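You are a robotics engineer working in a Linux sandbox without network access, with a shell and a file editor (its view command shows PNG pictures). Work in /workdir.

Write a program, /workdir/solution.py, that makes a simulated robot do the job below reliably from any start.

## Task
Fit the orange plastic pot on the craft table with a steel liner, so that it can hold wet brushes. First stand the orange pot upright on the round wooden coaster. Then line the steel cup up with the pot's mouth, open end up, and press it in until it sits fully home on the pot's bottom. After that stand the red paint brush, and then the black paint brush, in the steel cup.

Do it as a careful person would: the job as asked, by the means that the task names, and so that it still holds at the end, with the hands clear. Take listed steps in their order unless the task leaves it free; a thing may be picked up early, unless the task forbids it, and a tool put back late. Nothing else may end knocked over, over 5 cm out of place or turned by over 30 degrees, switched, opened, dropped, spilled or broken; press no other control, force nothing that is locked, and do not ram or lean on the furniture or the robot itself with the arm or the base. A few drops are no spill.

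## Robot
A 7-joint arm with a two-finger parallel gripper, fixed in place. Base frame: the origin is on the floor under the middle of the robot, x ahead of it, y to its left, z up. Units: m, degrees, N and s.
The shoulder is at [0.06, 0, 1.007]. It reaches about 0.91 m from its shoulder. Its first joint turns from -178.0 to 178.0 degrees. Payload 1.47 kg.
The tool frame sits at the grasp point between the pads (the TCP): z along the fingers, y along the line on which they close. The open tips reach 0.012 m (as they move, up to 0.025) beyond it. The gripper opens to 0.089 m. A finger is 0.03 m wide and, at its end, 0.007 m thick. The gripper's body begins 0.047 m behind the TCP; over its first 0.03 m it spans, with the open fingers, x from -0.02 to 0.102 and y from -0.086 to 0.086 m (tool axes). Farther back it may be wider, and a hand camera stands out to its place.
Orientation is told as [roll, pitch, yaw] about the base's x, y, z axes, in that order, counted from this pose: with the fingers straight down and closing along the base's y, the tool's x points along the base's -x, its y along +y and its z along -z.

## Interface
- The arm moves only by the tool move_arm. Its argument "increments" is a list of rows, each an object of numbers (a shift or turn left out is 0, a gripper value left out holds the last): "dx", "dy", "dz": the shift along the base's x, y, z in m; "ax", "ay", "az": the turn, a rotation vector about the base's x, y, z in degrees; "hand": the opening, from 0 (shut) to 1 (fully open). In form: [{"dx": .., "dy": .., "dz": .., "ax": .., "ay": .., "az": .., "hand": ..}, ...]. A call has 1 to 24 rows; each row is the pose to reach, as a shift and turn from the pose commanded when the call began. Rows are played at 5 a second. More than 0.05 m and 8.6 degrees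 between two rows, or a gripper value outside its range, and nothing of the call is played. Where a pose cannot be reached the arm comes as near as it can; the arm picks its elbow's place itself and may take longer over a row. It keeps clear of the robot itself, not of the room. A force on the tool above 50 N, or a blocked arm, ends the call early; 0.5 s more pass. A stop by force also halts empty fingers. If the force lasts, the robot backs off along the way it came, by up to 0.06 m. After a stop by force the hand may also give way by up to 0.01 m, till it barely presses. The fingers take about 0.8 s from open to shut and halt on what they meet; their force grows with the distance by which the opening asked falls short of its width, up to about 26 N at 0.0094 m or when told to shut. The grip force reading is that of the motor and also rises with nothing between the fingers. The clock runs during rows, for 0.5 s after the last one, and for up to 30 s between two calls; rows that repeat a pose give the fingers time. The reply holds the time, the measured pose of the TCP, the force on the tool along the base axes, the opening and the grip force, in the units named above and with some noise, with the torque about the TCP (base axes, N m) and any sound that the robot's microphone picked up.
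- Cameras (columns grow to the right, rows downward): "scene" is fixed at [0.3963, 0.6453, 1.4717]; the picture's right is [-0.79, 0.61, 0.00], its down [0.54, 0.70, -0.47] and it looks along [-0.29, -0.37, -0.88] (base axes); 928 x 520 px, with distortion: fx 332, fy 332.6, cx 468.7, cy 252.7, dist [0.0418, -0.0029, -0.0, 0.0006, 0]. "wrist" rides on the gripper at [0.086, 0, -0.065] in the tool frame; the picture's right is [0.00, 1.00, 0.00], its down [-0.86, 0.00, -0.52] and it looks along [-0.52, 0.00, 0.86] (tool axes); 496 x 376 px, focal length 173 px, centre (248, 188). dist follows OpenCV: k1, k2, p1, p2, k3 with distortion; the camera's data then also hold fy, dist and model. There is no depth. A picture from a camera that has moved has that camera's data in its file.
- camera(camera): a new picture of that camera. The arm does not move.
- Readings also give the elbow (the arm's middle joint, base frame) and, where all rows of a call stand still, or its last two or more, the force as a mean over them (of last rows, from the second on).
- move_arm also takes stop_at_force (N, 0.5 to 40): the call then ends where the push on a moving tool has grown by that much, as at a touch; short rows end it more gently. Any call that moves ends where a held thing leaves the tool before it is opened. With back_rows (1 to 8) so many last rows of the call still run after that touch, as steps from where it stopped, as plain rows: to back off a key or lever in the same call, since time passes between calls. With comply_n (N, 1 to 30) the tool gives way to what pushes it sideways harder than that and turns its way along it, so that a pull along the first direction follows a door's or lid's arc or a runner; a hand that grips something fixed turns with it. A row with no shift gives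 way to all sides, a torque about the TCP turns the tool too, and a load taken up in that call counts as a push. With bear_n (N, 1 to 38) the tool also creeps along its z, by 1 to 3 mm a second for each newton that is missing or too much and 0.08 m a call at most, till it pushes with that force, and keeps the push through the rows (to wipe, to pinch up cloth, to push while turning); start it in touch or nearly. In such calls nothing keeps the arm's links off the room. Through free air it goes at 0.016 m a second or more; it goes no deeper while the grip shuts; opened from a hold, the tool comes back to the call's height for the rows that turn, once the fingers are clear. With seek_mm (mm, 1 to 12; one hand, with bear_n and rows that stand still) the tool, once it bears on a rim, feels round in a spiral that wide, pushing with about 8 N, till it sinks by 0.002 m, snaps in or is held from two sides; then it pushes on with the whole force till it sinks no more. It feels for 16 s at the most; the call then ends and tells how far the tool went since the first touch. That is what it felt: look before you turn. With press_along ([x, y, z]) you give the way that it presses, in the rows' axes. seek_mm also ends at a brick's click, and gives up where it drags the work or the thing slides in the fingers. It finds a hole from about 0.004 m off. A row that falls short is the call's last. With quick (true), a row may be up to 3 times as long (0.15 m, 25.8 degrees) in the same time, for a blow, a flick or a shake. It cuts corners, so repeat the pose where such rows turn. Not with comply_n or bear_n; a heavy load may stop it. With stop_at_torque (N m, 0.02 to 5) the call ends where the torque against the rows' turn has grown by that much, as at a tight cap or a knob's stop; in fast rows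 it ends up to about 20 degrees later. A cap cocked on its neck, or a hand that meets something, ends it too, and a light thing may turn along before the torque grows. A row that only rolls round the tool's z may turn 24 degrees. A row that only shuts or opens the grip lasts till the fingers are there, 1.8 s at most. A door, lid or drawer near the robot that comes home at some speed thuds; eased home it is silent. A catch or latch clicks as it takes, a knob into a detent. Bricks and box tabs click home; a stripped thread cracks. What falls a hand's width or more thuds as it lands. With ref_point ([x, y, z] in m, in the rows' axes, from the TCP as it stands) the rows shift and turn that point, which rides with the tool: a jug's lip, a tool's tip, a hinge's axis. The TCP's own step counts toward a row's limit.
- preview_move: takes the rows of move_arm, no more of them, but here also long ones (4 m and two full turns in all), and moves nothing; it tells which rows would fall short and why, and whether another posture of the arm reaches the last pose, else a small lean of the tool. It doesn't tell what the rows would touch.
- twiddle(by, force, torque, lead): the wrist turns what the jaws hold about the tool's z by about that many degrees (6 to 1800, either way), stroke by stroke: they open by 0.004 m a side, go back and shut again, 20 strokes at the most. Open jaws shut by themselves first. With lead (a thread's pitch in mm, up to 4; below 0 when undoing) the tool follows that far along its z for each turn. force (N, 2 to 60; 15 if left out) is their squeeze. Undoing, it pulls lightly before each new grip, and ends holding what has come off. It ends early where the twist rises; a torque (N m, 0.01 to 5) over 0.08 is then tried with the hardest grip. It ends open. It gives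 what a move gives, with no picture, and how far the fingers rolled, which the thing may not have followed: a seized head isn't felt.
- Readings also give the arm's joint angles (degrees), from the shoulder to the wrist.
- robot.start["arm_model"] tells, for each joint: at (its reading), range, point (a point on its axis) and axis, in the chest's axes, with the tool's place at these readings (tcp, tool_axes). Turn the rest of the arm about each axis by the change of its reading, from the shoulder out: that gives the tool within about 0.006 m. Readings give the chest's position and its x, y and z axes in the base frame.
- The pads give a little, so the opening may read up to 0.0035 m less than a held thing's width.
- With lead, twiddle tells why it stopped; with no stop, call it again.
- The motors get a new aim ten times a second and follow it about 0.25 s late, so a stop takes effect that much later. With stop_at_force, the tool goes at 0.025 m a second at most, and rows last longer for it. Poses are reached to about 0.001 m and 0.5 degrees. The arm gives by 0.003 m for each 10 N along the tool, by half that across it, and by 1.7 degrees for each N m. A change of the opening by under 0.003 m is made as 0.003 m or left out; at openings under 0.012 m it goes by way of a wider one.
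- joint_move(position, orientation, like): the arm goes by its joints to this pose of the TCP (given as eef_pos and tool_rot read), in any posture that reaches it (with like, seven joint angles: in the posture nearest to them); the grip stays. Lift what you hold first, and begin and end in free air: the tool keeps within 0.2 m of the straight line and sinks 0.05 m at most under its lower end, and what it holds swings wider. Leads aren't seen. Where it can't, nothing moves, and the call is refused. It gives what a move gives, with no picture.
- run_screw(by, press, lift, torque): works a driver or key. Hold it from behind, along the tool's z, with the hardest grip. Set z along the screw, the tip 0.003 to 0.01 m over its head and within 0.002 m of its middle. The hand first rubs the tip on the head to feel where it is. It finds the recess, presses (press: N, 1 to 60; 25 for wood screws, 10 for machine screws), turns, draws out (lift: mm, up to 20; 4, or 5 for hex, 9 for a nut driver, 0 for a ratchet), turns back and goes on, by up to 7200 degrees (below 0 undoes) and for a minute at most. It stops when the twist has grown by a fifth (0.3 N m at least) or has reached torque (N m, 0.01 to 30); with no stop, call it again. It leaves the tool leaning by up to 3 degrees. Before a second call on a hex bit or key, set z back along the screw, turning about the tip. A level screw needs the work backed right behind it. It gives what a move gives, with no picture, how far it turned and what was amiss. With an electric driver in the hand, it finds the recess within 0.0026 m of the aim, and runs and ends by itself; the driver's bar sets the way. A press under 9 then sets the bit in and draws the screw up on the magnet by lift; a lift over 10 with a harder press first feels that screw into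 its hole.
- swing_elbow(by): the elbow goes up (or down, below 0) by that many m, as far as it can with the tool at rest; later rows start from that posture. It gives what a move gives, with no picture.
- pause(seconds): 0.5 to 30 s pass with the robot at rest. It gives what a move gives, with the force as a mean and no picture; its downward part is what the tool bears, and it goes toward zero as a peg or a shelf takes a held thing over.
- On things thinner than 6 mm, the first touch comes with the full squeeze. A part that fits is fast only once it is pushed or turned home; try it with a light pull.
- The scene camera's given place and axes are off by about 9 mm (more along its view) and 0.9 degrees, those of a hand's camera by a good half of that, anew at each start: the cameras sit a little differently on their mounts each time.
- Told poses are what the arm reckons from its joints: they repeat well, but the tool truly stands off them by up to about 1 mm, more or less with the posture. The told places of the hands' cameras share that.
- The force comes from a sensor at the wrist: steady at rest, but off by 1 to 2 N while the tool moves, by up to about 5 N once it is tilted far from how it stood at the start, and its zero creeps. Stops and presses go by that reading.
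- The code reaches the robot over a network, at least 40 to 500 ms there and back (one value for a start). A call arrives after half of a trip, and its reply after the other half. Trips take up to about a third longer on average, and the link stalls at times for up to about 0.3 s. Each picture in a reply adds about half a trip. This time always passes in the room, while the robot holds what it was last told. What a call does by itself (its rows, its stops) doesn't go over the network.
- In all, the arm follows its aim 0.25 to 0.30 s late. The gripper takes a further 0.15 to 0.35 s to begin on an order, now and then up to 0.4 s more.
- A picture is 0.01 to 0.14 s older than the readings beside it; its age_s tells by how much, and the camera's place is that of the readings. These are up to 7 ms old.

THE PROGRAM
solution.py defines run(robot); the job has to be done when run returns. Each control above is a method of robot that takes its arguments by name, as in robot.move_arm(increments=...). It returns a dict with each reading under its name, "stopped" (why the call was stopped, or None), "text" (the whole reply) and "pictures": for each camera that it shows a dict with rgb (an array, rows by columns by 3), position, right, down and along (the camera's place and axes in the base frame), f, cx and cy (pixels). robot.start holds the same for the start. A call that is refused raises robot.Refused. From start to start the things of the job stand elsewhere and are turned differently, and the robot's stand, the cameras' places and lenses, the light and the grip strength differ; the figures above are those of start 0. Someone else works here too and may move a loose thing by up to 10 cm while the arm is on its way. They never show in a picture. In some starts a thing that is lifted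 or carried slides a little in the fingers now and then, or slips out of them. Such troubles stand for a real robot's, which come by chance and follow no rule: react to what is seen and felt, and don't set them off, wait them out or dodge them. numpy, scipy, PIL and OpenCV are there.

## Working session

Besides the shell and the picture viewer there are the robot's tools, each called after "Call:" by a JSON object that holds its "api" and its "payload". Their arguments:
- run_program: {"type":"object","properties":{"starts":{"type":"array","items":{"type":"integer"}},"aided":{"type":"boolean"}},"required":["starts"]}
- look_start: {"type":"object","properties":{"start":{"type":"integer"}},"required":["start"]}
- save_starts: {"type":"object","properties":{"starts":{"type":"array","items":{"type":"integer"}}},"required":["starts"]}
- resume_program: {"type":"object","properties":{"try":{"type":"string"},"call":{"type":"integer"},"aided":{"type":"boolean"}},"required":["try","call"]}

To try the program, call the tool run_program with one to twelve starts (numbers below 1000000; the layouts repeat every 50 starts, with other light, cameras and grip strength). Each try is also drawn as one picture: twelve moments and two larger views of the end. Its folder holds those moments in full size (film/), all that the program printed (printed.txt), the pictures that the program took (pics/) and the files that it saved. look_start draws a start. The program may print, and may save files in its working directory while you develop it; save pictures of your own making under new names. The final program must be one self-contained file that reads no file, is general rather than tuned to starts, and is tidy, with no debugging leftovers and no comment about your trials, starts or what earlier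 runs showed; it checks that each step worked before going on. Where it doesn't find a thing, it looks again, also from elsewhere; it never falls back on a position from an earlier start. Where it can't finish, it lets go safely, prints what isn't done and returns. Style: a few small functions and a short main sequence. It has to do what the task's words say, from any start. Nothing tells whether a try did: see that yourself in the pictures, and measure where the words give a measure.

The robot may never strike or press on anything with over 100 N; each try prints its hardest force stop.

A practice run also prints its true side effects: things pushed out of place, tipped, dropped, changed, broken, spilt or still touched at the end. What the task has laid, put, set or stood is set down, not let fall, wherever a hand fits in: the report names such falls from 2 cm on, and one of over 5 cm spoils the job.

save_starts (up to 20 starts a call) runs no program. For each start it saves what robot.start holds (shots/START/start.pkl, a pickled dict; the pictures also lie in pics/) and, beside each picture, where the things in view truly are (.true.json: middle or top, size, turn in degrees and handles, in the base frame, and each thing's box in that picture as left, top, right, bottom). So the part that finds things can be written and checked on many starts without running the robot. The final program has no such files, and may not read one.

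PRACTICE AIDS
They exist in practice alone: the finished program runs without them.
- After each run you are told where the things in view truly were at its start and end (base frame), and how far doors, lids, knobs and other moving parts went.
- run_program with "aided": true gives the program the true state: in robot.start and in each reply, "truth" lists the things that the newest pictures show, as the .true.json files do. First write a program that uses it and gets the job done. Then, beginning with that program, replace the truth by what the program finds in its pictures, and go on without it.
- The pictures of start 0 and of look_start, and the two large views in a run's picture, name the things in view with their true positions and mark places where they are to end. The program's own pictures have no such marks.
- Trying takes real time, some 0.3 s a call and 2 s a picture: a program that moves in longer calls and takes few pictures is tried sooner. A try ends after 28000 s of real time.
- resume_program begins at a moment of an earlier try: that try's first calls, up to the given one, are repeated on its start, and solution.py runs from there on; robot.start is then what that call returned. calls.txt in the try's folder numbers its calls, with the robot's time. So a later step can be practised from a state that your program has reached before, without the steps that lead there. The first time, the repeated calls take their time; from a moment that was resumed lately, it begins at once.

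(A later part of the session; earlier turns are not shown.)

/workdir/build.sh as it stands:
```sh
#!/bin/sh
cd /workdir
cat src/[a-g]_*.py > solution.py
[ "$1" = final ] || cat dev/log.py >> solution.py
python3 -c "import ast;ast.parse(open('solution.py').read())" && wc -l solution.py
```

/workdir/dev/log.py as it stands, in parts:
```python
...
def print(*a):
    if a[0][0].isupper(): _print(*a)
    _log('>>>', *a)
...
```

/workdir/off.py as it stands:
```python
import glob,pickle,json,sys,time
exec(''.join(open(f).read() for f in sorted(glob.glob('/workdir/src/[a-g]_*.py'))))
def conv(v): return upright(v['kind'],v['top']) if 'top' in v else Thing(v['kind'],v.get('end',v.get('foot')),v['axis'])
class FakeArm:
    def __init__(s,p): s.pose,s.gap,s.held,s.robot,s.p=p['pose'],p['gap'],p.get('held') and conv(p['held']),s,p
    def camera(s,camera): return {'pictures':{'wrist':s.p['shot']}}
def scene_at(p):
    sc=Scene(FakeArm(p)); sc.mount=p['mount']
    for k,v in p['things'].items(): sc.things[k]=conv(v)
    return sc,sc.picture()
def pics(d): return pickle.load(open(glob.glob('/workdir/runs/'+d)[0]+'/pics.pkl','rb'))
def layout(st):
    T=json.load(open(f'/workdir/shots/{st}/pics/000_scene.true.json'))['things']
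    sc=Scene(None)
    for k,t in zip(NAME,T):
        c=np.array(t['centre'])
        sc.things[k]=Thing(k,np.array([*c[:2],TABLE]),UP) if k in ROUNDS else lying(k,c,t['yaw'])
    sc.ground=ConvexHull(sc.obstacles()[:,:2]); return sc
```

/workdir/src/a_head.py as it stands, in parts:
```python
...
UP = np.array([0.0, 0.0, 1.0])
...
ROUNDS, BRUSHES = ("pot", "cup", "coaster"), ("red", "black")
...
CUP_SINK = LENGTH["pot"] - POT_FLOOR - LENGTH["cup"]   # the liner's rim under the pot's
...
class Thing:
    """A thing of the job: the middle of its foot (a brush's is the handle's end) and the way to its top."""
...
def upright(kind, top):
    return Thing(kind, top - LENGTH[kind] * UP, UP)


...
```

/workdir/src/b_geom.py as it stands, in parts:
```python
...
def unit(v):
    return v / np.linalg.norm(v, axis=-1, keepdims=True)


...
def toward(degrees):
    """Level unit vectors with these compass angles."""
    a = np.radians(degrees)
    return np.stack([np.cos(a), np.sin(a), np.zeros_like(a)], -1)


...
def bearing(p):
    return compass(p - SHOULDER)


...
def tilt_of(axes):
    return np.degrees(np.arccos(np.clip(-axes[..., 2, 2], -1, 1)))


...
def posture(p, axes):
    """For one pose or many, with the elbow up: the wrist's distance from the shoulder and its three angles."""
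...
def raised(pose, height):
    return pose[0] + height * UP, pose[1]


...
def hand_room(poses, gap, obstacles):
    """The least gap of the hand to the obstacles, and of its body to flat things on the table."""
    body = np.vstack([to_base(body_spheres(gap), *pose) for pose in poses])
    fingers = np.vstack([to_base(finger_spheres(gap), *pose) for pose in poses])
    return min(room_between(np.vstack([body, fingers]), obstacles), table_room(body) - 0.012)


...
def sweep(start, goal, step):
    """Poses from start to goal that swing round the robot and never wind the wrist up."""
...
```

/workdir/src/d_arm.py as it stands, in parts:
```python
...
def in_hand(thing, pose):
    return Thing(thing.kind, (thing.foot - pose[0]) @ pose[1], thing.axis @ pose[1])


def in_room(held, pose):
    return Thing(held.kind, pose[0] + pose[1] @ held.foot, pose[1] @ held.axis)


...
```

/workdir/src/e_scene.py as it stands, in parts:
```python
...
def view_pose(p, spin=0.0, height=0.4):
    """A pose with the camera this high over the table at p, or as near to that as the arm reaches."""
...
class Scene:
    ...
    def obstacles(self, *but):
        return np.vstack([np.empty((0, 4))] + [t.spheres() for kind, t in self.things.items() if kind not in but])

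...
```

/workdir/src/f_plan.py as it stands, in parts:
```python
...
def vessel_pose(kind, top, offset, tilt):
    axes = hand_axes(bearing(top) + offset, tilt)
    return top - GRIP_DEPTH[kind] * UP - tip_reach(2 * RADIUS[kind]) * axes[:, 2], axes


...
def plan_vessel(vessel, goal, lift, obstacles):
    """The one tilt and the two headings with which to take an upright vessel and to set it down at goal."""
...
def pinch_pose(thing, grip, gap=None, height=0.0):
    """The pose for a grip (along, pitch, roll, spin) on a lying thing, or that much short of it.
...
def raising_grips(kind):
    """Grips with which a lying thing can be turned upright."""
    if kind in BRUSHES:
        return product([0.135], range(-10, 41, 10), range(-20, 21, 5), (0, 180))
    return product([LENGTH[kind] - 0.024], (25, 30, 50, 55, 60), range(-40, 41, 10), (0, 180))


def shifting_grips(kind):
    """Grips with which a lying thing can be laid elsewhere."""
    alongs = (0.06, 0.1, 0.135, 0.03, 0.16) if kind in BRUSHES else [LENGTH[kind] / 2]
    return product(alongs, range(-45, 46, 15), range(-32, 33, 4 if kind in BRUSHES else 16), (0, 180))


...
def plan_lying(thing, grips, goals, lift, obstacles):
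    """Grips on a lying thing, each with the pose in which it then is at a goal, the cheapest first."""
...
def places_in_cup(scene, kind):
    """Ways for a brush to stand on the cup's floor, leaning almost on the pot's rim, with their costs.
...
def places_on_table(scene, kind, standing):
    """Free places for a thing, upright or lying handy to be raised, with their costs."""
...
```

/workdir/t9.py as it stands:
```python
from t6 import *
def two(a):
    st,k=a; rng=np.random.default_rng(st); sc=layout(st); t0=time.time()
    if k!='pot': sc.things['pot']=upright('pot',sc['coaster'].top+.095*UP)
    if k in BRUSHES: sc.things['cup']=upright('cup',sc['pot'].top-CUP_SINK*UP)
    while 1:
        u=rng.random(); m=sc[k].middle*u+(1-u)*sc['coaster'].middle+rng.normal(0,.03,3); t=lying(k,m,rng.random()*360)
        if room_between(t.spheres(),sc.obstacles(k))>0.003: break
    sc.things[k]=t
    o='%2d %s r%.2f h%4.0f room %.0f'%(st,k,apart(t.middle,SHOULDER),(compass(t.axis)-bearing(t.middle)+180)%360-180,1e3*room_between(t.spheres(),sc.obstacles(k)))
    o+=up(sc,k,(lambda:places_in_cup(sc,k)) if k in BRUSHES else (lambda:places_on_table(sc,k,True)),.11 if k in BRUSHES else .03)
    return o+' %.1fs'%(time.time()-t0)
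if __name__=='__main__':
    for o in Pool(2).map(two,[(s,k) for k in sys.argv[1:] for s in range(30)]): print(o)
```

```bash
cd /workdir && cat > t6.py <<'E'
from off import *
from multiprocessing import Pool
def W(p): return '[%d %d %d]'%posture(*p)[1:]
def X(a,b):
    _,r,be,s=posture(*map(np.array,zip(*sweep(a,b,.03)))); bad=np.abs(r).max()>150 or be.min()<8
    return ('!!' if bad else '')+('(%d %d %d)'%(np.abs(r).max(),be.min(),np.abs(s).max()) if bad or be.min()<14 or np.abs(s).max()>158 else '')
def vw(t): return view_pose(t.middle-.05*toward(bearing(t.middle)))
def up(sc,k,goals,lift):
    o=''
    for _ in range(3):
        P=plan_lying(sc[k],raising_grips(k),goals(),lift,sc.obstacles(k)); relay=not P
        if relay: P=plan_lying(sc[k],shifting_grips(k),places_on_table(sc,k,False),.03,sc.obstacles(k))
        if not P: return o+' FAIL'
        g,pose=P[0]; tk=pinch_pose(sc[k],g); b=in_room(in_hand(sc[k],tk),pose)
        o+=' %s %s %s%s %s%s'%('RELAY' if relay else '|',str(g[1:]).replace(' ',''),X(vw(sc[k]),tk),W(tk),X(tk,raised(pose,lift)),W(pose))
        sc.things[k]=b
        if not relay: return o+' t%d r%.0f'%(tilt_of(pose[1]),1e3*hand_room([pose],.03,sc.obstacles(k)))
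    return o+' LOOP'
def ves(sc,k,goal,lift):
    t,a,b=plan_vessel(sc[k],goal,lift,sc.obstacles('pot','cup')); A,B=vessel_pose(k,sc[k].top,a,t),vessel_pose(k,goal,b,t)
    return ' %d,%d,%d%s%s'%(t,a,b,X(vw(sc[k]),A),X(A,B))
def one(st):
    sc=layout(st); t0=time.time()
    o='%2d'%st+ves(sc,'pot',sc['coaster'].top+.095*UP,.035)
    sc.things['pot']=upright('pot',sc['coaster'].top+.095*UP)
    o+=ves(sc,'cup',sc['pot'].top+.012*UP,.088)
    sc.things['cup']=upright('cup',sc['pot'].top-CUP_SINK*UP)
    for k in BRUSHES:
        o+=up(sc,k,lambda:places_in_cup(sc,k),.145)
        b=sc[k]; d=unit((b.axis)*[1,1,0]); f=sc['pot'].foot+.006*UP-.018*d; sc.things[k]=Thing(k,f,unit(sc['pot'].top+.032*d-f))
    return o+' %.0fs'%(time.time()-t0)
if __name__=='__main__':
    for o in Pool(2).map(one,range(30)): print(o)
E
OMP_NUM_THREADS=1 python3 t6.py
```

```text
 0 30,0,60 5,0,0 | (10,0,0) [-14 39 124] [-69 79 -34] t67 r25 | (10,0,0) [11 37 -54] [-84 82 -26] t80 r29 1s
 1 10,0,0 10,0,0 | (20,0,180) [14 67 36] [-60 70 124] t55 r27 | (10,0,0) [13 45 -111] [-86 75 -36] t78 r30 1s
 2 15,0,0 0,0,0 | (20,0,0) [-18 60 137] [-62 68 -47] t55 r27 | (10,0,0) [9 37 -42] [-85 77 -29] t78 r30 1s
 3 20,0,0 20,0,0 | (10,0,180) [4 64 22] [-77 53 111] t62 r27 RELAY (-15,0,180) [0 50 -3] [-18 54 106] | (30,0,0) [32 66 -119] [-67 63 -58] t58 r35 2s
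 4 15,0,0 0,0,0 | (20,0,0) [-36 34 116] [-58 70 -58] t53 r29 | (10,0,0) [15 39 -94] [-88 71 -32] t75 r29 1s
 5 5,0,0 0,0,0 | (20,0,0) [-33 37 129] [62 63 53] t53 r28 | (0,0,180) [0 58 27] [90 77 -132] t81 r27 1s
 6 0,0,0 0,0,0 | (20,0,180) [16 60 36] [-58 73 105] t55 r28 | (10,0,0) [11 54 -69] [-79 80 -38] t75 r30 1s
 7 15,0,0 0,0,0 | (0,0,0) [0 38 4] [96 72 59] t81 r25 | (0,0,180) [0 58 -24] [-84 83 135] t81 r19 1s
 8 15,0,0 20,60,0 | (10,0,0) [-6 44 29] [-82 76 -39] t75 r25 | (-10,10,180) [1 50 38] [-95 66 108] t81 r20 1s
 9 15,0,0 25,0,0 | (-10,0,180) [6 56 -35] [-91 67 123] t78 r22 | (10,0,0) [-5 46 26] [-80 82 -50] t77 r30 1s
10 5,0,0 10,0,0 | (20,0,0) [-28 43 126] [-59 67 -64] t53 r29 | (10,0,180) [-1 69 -5] [-86 70 117] t75 r30 1s
11 20,0,-45 15,0,0 | (20,0,0) [-32 35 92] [64 64 48] t55 r27 | (10,0,0) [-4 25 14] [90 74 28] t78 r30 1s
12 35,0,90 0,0,0 | (20,0,0) [-27 46 120] [62 67 48] t55 r27 | (20,0,0) [-21 62 117] [72 69 64] t64 r31 1s
13 0,0,0 5,0,0 | (20,0,0) [26 47 -122] [58 69 59] t53 r28 | (10,0,0) [14 45 -95] [82 76 61] t75 r30 1s
14 5,0,0 5,0,0 | (10,0,180) [-2 71 -10] [-71 77 119] t67 r25 | (-10,5,180) [3 55 9] [74 91 -148] t81 r22 1s
15 15,0,0 15,0,0 | (20,0,0) [21 59 -127] [57 72 60] t53 r28 | (0,10,180) [9 59 28] [85 80 -120] t81 r28 1s
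16 5,0,0 0,0,0 | (20,10,180) [9 68 -7] [-61 73 112] t58 r28 | (10,0,0) [-10 47 135] [-78 79 -32] t74 r26 1s
17 0,0,0 0,0,0 | (20,0,0) [28 43 -125] [-59 67 -70] t53 r29 | (10,0,180) [-4 66 -19] [-75 81 117] t72 r28 1s
18 10,0,0 5,0,0 | (20,-5,0) [-22 50 85] [-68 71 -41] t62 r28 | (10,0,0) [-8 73 129] [-82 77 -67] t76 r25 1s
19 5,0,0 0,0,0 | (20,0,180) [1 76 4] [-59 77 103] t58 r27 | (0,0,180) [0 64 3] [-80 84 138] t79 r25 1s
20 5,0,0 15,0,0 | (10,0,0) [9 22 -30] [73 75 39] t67 r25 RELAY (-30,-4,180) [-39 38 71] [52 35 -111] | (20,0,180) [-16 67 -42] [73 65 -115] t62 r28 2s
21 35,0,-45 15,45,0 | (10,0,0) [5 40 -26] [-85 80 -33] t80 r26 | (0,0,0) [0 43 116] [-109 59 -57] t81 r27 1s
22 15,0,0 0,0,0 | (10,0,0) [19 17 -51] [75 72 37] t67 r25 | (20,5,0) [-34 24 58] [78 71 65] t69 r30 1s
23 20,0,0 20,-60,0 | (0,0,180) [0 55 11] [85 63 -111] t73 r25 | (10,0,0) [-9 62 128] [80 78 52] t75 r29 1s
24 0,0,0 0,0,0 | (10,0,180) [4 73 26] [69 80 -111] t67 r25 RELAY (-15,-28,0) [4 27 108] [-13 66 -48] | (10,0,0) [14 40 -76] [78 78 38] t74 r26 2s
25 0,0,0 0,0,0 | (20,0,0) [-33 37 122] [-56 76 -42] t55 r27 | (20,0,0) [-18 58 140] [-72 76 -33] t68 r32 1s
26 20,60,0 25,-45,0 | (10,0,0) [1 46 -5] [-84 65 -41] t72 r25 | (10,20,0) [21 45 -122] [-90 62 -71] t76 r28 1s
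27 5,0,0 5,0,0 | (0,0,180) [0 59 -34] [75 80 -115] t73 r24 RELAY (-15,24,0) [-11 35 -97] [-12 72 -50] | (20,0,0) [29 40 -89] [73 75 46] t68 r32 2s
28 5,0,0 0,0,0 | (20,0,0) [23 49 -136] [61 65 59] t53 r28 | (0,10,0) [9 61 -148] [-69 91 -24] t79 r23 1s
29 25,0,60 0,0,0 | (10,0,180) [3 68 19] [-71 69 124] t63 r26 | (20,0,0) [-13 75 143] [-77 71 -34] t68 r32 1s
```

```bash
cd /workdir && sed -i 's/,.11 if k in BRUSHES/,.145 if k in BRUSHES/' t9.py && OMP_NUM_THREADS=1 python3 t9.py cup pot red > /tmp/t9.txt; grep -c RELAY /tmp/t9.txt; grep -E 'FAIL|LOOP|!!' /tmp/t9.txt; ./build.sh
```

```text
18
18 cup r0.62 h -56 room 7 FAIL 0.4s
24 pot r0.62 h-177 room 23 | (25,20,180) (67 15 178)[-67 18 -124] !!(67 7 179)[67 73 -120] t62 r42 0.2s
1288 solution.py
```

Call:
{"api": "run_program", "payload": {"starts": [62,67,68,69,73,75,76,78], "aided": true}}

```text
start 62: the program ran to its end; ended at 217 s after 124 calls; force stops 0; side effects: none; picture: runs/022_start62/film.png
truly, at the start (base frame, m): pencil cup middle [0.271, 0.815, 0.788], turned -99.0 degrees; wooden coaster middle [0.549, 0.436, 0.746], turned 144.0 degrees; steel cup middle [0.576, 0.235, 0.778], turned 55.0 degrees; paint brush middle [0.434, 0.38, 0.745], turned 136.0 degrees; paint brush middle [0.21, 0.617, 0.745], turned 160.0 degrees
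truly, at the end (base frame, m): pencil cup middle [0.553, 0.435, 0.8], turned -48.0 degrees; wooden coaster middle [0.549, 0.436, 0.746], turned 144.0 degrees; steel cup middle [0.553, 0.435, 0.794], turned 69.0 degrees; paint brush middle [0.541, 0.463, 0.849], turned 115.0 degrees; paint brush middle [0.578, 0.45, 0.86], turned 24.0 degrees
truly, parts that move: glue gun stand switch turns from -12 (shut) to 12 (open) degrees: -12 at the start, -12 to -12 on the way, -12 at the end; badge press lever turns from 0 (shut) to 47 (open) degrees: -0 at the start, -0 to -0 on the way, -0 at the end; badge press ram slides from 0 (shut) to 50 (open) mm: 0 at the start, 0 to 0 on the way, 0 at the end; glue gun trigger slides from 0 (shut) to 12 (open) mm: -0 at the start, -0 to -0 on the way, -0 at the end
Trying to stand the black brush in the cup: the black brush slipped out of the fingers.
Done.

start 67: the program ran to its end; ended at 177 s after 102 calls; force stops 0; side effects: none; picture: runs/022_start67/film.png
truly, at the start (base frame, m): pencil cup middle [0.327, 0.624, 0.788], turned -44.0 degrees; wooden coaster middle [0.441, 0.523, 0.746], turned 18.0 degrees; steel cup middle [0.612, 0.32, 0.778], turned -86.0 degrees; paint brush middle [0.501, 0.203, 0.745], turned -64.0 degrees; paint brush middle [0.117, 0.59, 0.745], turned 109.0 degrees
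truly, at the end (base frame, m): pencil cup middle [0.443, 0.525, 0.8], turned -57.0 degrees; wooden coaster middle [0.441, 0.523, 0.746], turned 18.0 degrees; steel cup middle [0.444, 0.524, 0.794], turned -62.0 degrees; paint brush middle [0.418, 0.542, 0.848], turned 143.0 degrees; paint brush middle [0.438, 0.558, 0.855], turned 116.0 degrees; award card middle [0.552, 0.636, 0.742], turned -41.0 degrees; award card middle [0.552, 0.636, 0.741], turned -43.0 degrees; award card middle [0.552, 0.636, 0.74], turned -45.0 degrees
truly, parts that move: glue gun stand switch turns from -12 (shut) to 12 (open) degrees: -12 at the start, -12 to -12 on the way, -12 at the end; seal press ram slides from 0 (shut) to 60 (open) mm: 0 at the start, 0 to 0 on the way, 0 at the end; glue gun trigger slides from 0 (shut) to 12 (open) mm: -0 at the start, -0 to -0 on the way, -0 at the end; seal press lever turns from 0 (shut) to 34 (open) degrees: -0 at the start, -0 to -0 on the way, -0 at the end; seal press die slides from 0 (shut) to 24 (open) mm: -0 at the start, -0 to -0 on the way, -0 at the end
Done.

start 68: the program ran to its end; ended at 217 s after 135 calls; force stops 0; side effects: none; picture: runs/022_start68/film.png
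truly, at the start (base frame, m): pencil cup middle [0.385, 0.66, 0.788], turned 58.0 degrees; wooden coaster middle [0.534, 0.517, 0.746], turned -36.0 degrees; steel cup middle [0.538, 0.275, 0.778], turned -149.0 degrees; paint brush middle [0.732, 0.358, 0.745], turned 144.0 degrees; paint brush middle [0.264, 0.634, 0.745], turned 131.0 degrees
truly, at the end (base frame, m): pencil cup middle [0.536, 0.518, 0.8], turned 57.0 degrees; wooden coaster middle [0.534, 0.517, 0.746], turned -36.0 degrees; steel cup middle [0.536, 0.518, 0.794], turned -133.0 degrees; paint brush middle [0.513, 0.539, 0.848], turned 142.0 degrees; paint brush middle [0.507, 0.529, 0.85], turned 143.0 degrees; award card middle [0.658, 0.672, 0.742], turned -41.0 degrees; award card middle [0.658, 0.672, 0.741], turned -43.0 degrees; award card middle [0.658, 0.672, 0.74], turned -45.0 degrees
truly, parts that move: glue gun stand switch turns from -12 (shut) to 12 (open) degrees: -12 at the start, -12 to -12 on the way, -12 at the end; glue gun trigger slides from 0 (shut) to 12 (open) mm: -0 at the start, -0 to -0 on the way, -0 at the end
Trying to stand the pot on the coaster: the orange pot slipped out of the fingers.
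Trying to stand the black brush in the cup: the black brush slipped out of the fingers.
Done.

start 69: the program ran to its end; ended at 171 s after 101 calls; force stops 0; side effects: none; picture: runs/022_start69/film.png
truly, at the start (base frame, m): pencil cup middle [0.32, 0.644, 0.788], turned 145.0 degrees; wooden coaster middle [0.412, 0.537, 0.746], turned -139.0 degrees; steel cup middle [0.541, 0.435, 0.778], turned -22.0 degrees; paint brush middle [0.583, 0.117, 0.745], turned 6.0 degrees; paint brush middle [0.168, 0.662, 0.745], turned 77.0 degrees
truly, at the end (base frame, m): pencil cup middle [0.415, 0.543, 0.8], turned 136.0 degrees; wooden coaster middle [0.412, 0.537, 0.746], turned -139.0 degrees; steel cup middle [0.414, 0.542, 0.794], turned -4.0 degrees; paint brush middle [0.406, 0.572, 0.849], turned 98.0 degrees; paint brush middle [0.444, 0.557, 0.857], turned 32.0 degrees; award card middle [0.587, 0.601, 0.742], turned -41.0 degrees; award card middle [0.587, 0.601, 0.741], turned -43.0 degrees; award card middle [0.587, 0.601, 0.74], turned -45.0 degrees
truly, parts that move: glue gun stand switch turns from -12 (shut) to 12 (open) degrees: -12 at the start, -12 to -12 on the way, -12 at the end; glue gun trigger slides from 0 (shut) to 12 (open) mm: -0 at the start, -0 to -0 on the way, -0 at the end; seal press ram slides from 0 (shut) to 60 (open) mm: 0 at the start, 0 to 0 on the way, 0 at the end; shavings drawer slides from 0 (shut) to 60 (open) mm: 0 at the start, 0 to 0 on the way, 0 at the end; seal press lever turns from 0 (shut) to 34 (open) degrees: -0 at the start, -0 to -0 on the way, -0 at the end
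Done.

start 73: the program ran to its end; ended at 594 s after 349 calls; force stops 0; side effects: none; picture: runs/022_start73/film.png
truly, at the start (base frame, m): pencil cup middle [0.371, 0.696, 0.788], turned -159.0 degrees; wooden coaster middle [0.549, 0.588, 0.746], turned -26.0 degrees; steel cup middle [0.448, 0.384, 0.778], turned 2.0 degrees; paint brush middle [0.621, 0.297, 0.745], turned 16.0 degrees; paint brush middle [0.209, 0.609, 0.745], turned 138.0 degrees
truly, at the end (base frame, m): pencil cup middle [0.551, 0.59, 0.8], turned -176.0 degrees; wooden coaster middle [0.549, 0.588, 0.746], turned -26.0 degrees; steel cup middle [0.551, 0.59, 0.794], turned 69.0 degrees; paint brush middle [0.547, 0.62, 0.849], turned 96.0 degrees; paint brush middle [0.521, 0.589, 0.86], turned -180.0 degrees; wooden door plaque middle [0.767, 0.576, 0.746], turned 137.0 degrees; award card middle [0.622, 0.707, 0.742], turned -41.0 degrees; award card middle [0.622, 0.707, 0.741], turned -43.0 degrees; award card middle [0.622, 0.707, 0.74], turned -45.0 degrees; ink pad middle [0.88, 0.463, 0.747], turned 135.0 degrees
truly, parts that move: glue gun stand switch turns from -12 (shut) to 12 (open) degrees: -12 at the start, -12 to -12 on the way, -12 at the end; seal press ram slides from 0 (shut) to 60 (open) mm: 0 at the start, 0 to 0 on the way, 0 at the end; seal press die slides from 0 (shut) to 24 (open) mm: -0 at the start, -0 to -0 on the way, -0 at the end; seal press lever turns from 0 (shut) to 34 (open) degrees: -0 at the start, -0 to -0 on the way, -0 at the end
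Trying to stand the pot on the coaster: the orange pot is no longer in its place.
Trying to stand the black brush in the cup: the black brush is no longer in its place.
Trying to stand the black brush in the cup: the black brush is no longer in its place.
Trying to stand the black brush in the cup: the black brush is no longer in its place.
Done.

start 75: the program ran to its end; ended at 173 s after 100 calls; force stops 0; side effects: none; picture: runs/022_start75/film.png
truly, at the start (base frame, m): pencil cup middle [0.219, 0.581, 0.788], turned -3.0 degrees; wooden coaster middle [0.376, 0.518, 0.746], turned -148.0 degrees; steel cup middle [0.553, 0.264, 0.778], turned -117.0 degrees; paint brush middle [0.417, 0.276, 0.745], turned 135.0 degrees; paint brush middle [0.205, 0.488, 0.745], turned 135.0 degrees
truly, at the end (base frame, m): pencil cup middle [0.378, 0.519, 0.8], turned -19.0 degrees; wooden coaster middle [0.376, 0.518, 0.746], turned -148.0 degrees; steel cup middle [0.378, 0.518, 0.794], turned -87.0 degrees; paint brush middle [0.356, 0.54, 0.848], turned 141.0 degrees; paint brush middle [0.349, 0.53, 0.85], turned 142.0 degrees
truly, parts that move: glue gun stand switch turns from -12 (shut) to 12 (open) degrees: -12 at the start, -12 to -12 on the way, -12 at the end
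Done.

start 76: the program ran to its end; ended at 189 s after 106 calls; force stops 0; side effects: none; picture: runs/022_start76/film.png
truly, at the start (base frame, m): pencil cup middle [0.315, 0.509, 0.788], turned 47.0 degrees; wooden coaster middle [0.402, 0.695, 0.746], turned -41.0 degrees; steel cup middle [0.552, 0.456, 0.778], turned -58.0 degrees; paint brush middle [0.754, 0.305, 0.745], turned -152.0 degrees; paint brush middle [0.206, 0.747, 0.745], turned 0.0 degrees
truly, at the end (base frame, m): pencil cup middle [0.405, 0.696, 0.8], turned 107.0 degrees; wooden coaster middle [0.402, 0.695, 0.746], turned -41.0 degrees; steel cup middle [0.405, 0.696, 0.794], turned 13.0 degrees; paint brush middle [0.432, 0.682, 0.848], turned -24.0 degrees; paint brush middle [0.42, 0.722, 0.86], turned 60.0 degrees; greeting card middle [0.453, 0.834, 0.74], turned -47.0 degrees; award card middle [0.658, 0.672, 0.742], turned -41.0 degrees; award card middle [0.658, 0.672, 0.741], turned -43.0 degrees; award card middle [0.658, 0.672, 0.74], turned -45.0 degrees
truly, parts that move: glue gun stand switch turns from -12 (shut) to 12 (open) degrees: -12 at the start, -12 to -12 on the way, -12 at the end; glue gun trigger slides from 0 (shut) to 12 (open) mm: -0 at the start, -0 to -0 on the way, -0 at the end
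Done.

start 78: the program ran to its end; ended at 589 s after 507 calls; force stops 0; side effects: steel cup tipped; brush on the floor; picture: runs/022_start78/film.png
truly, at the start (base frame, m): pencil cup middle [0.496, 0.559, 0.788], turned 6.0 degrees; wooden coaster middle [0.272, 0.486, 0.746], turned -123.0 degrees; steel cup middle [0.523, 0.34, 0.778], turned 66.0 degrees; paint brush middle [0.408, 0.305, 0.745], turned -31.0 degrees; paint brush middle [0.245, 0.689, 0.745], turned 35.0 degrees
truly, at the end (base frame, m): pencil cup middle [0.273, 0.486, 0.8], turned 20.0 degrees; wooden coaster middle [0.272, 0.486, 0.746], turned -123.0 degrees; steel cup middle [0.356, 0.343, 0.771], turned 134.0 degrees; paint brush middle [0.032, 0.28, 0.005], turned 171.0 degrees; paint brush middle [0.245, 0.689, 0.745], turned 35.0 degrees
truly, parts that move: glue gun stand switch turns from -12 (shut) to 12 (open) degrees: -12 at the start, -12 to -12 on the way, -12 at the end; glue gun trigger slides from 0 (shut) to 12 (open) mm: -0 at the start, -0 to -0 on the way, -0 at the end; seal press ram slides from 0 (shut) to 60 (open) mm: 0 at the start, 0 to 0 on the way, 0 at the end; seal press lever turns from 0 (shut) to 34 (open) degrees: -0 at the start, -0 to -0 on the way, -0 at the end; seal press die slides from 0 (shut) to 24 (open) mm: -0 at the start, -0 to -0 on the way, -0 at the end
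Trying to press the cup into the pot: the steel cup slipped out of the fingers.
Trying to press the cup into the pot: the steel cup is not to be found.
Trying to press the cup into the pot: the steel cup is not to be found.
Trying to press the cup into the pot: the steel cup is not to be found.
Trying to press the cup into the pot: the steel cup is not to be found.
Trying to press the cup into the pot: the steel cup is not to be found.
Trying to press the cup into the pot: the steel cup is not to be found.
Trying to press the cup into the pot: the steel cup is not to be found.
Trying to press the cup into the pot: the steel cup is no longer in its place.
Trying to press the cup into the pot: the steel cup is not to be found.
Not done: press the cup into the pot; stand the red brush in the cup; stand the black brush in the cup.
```

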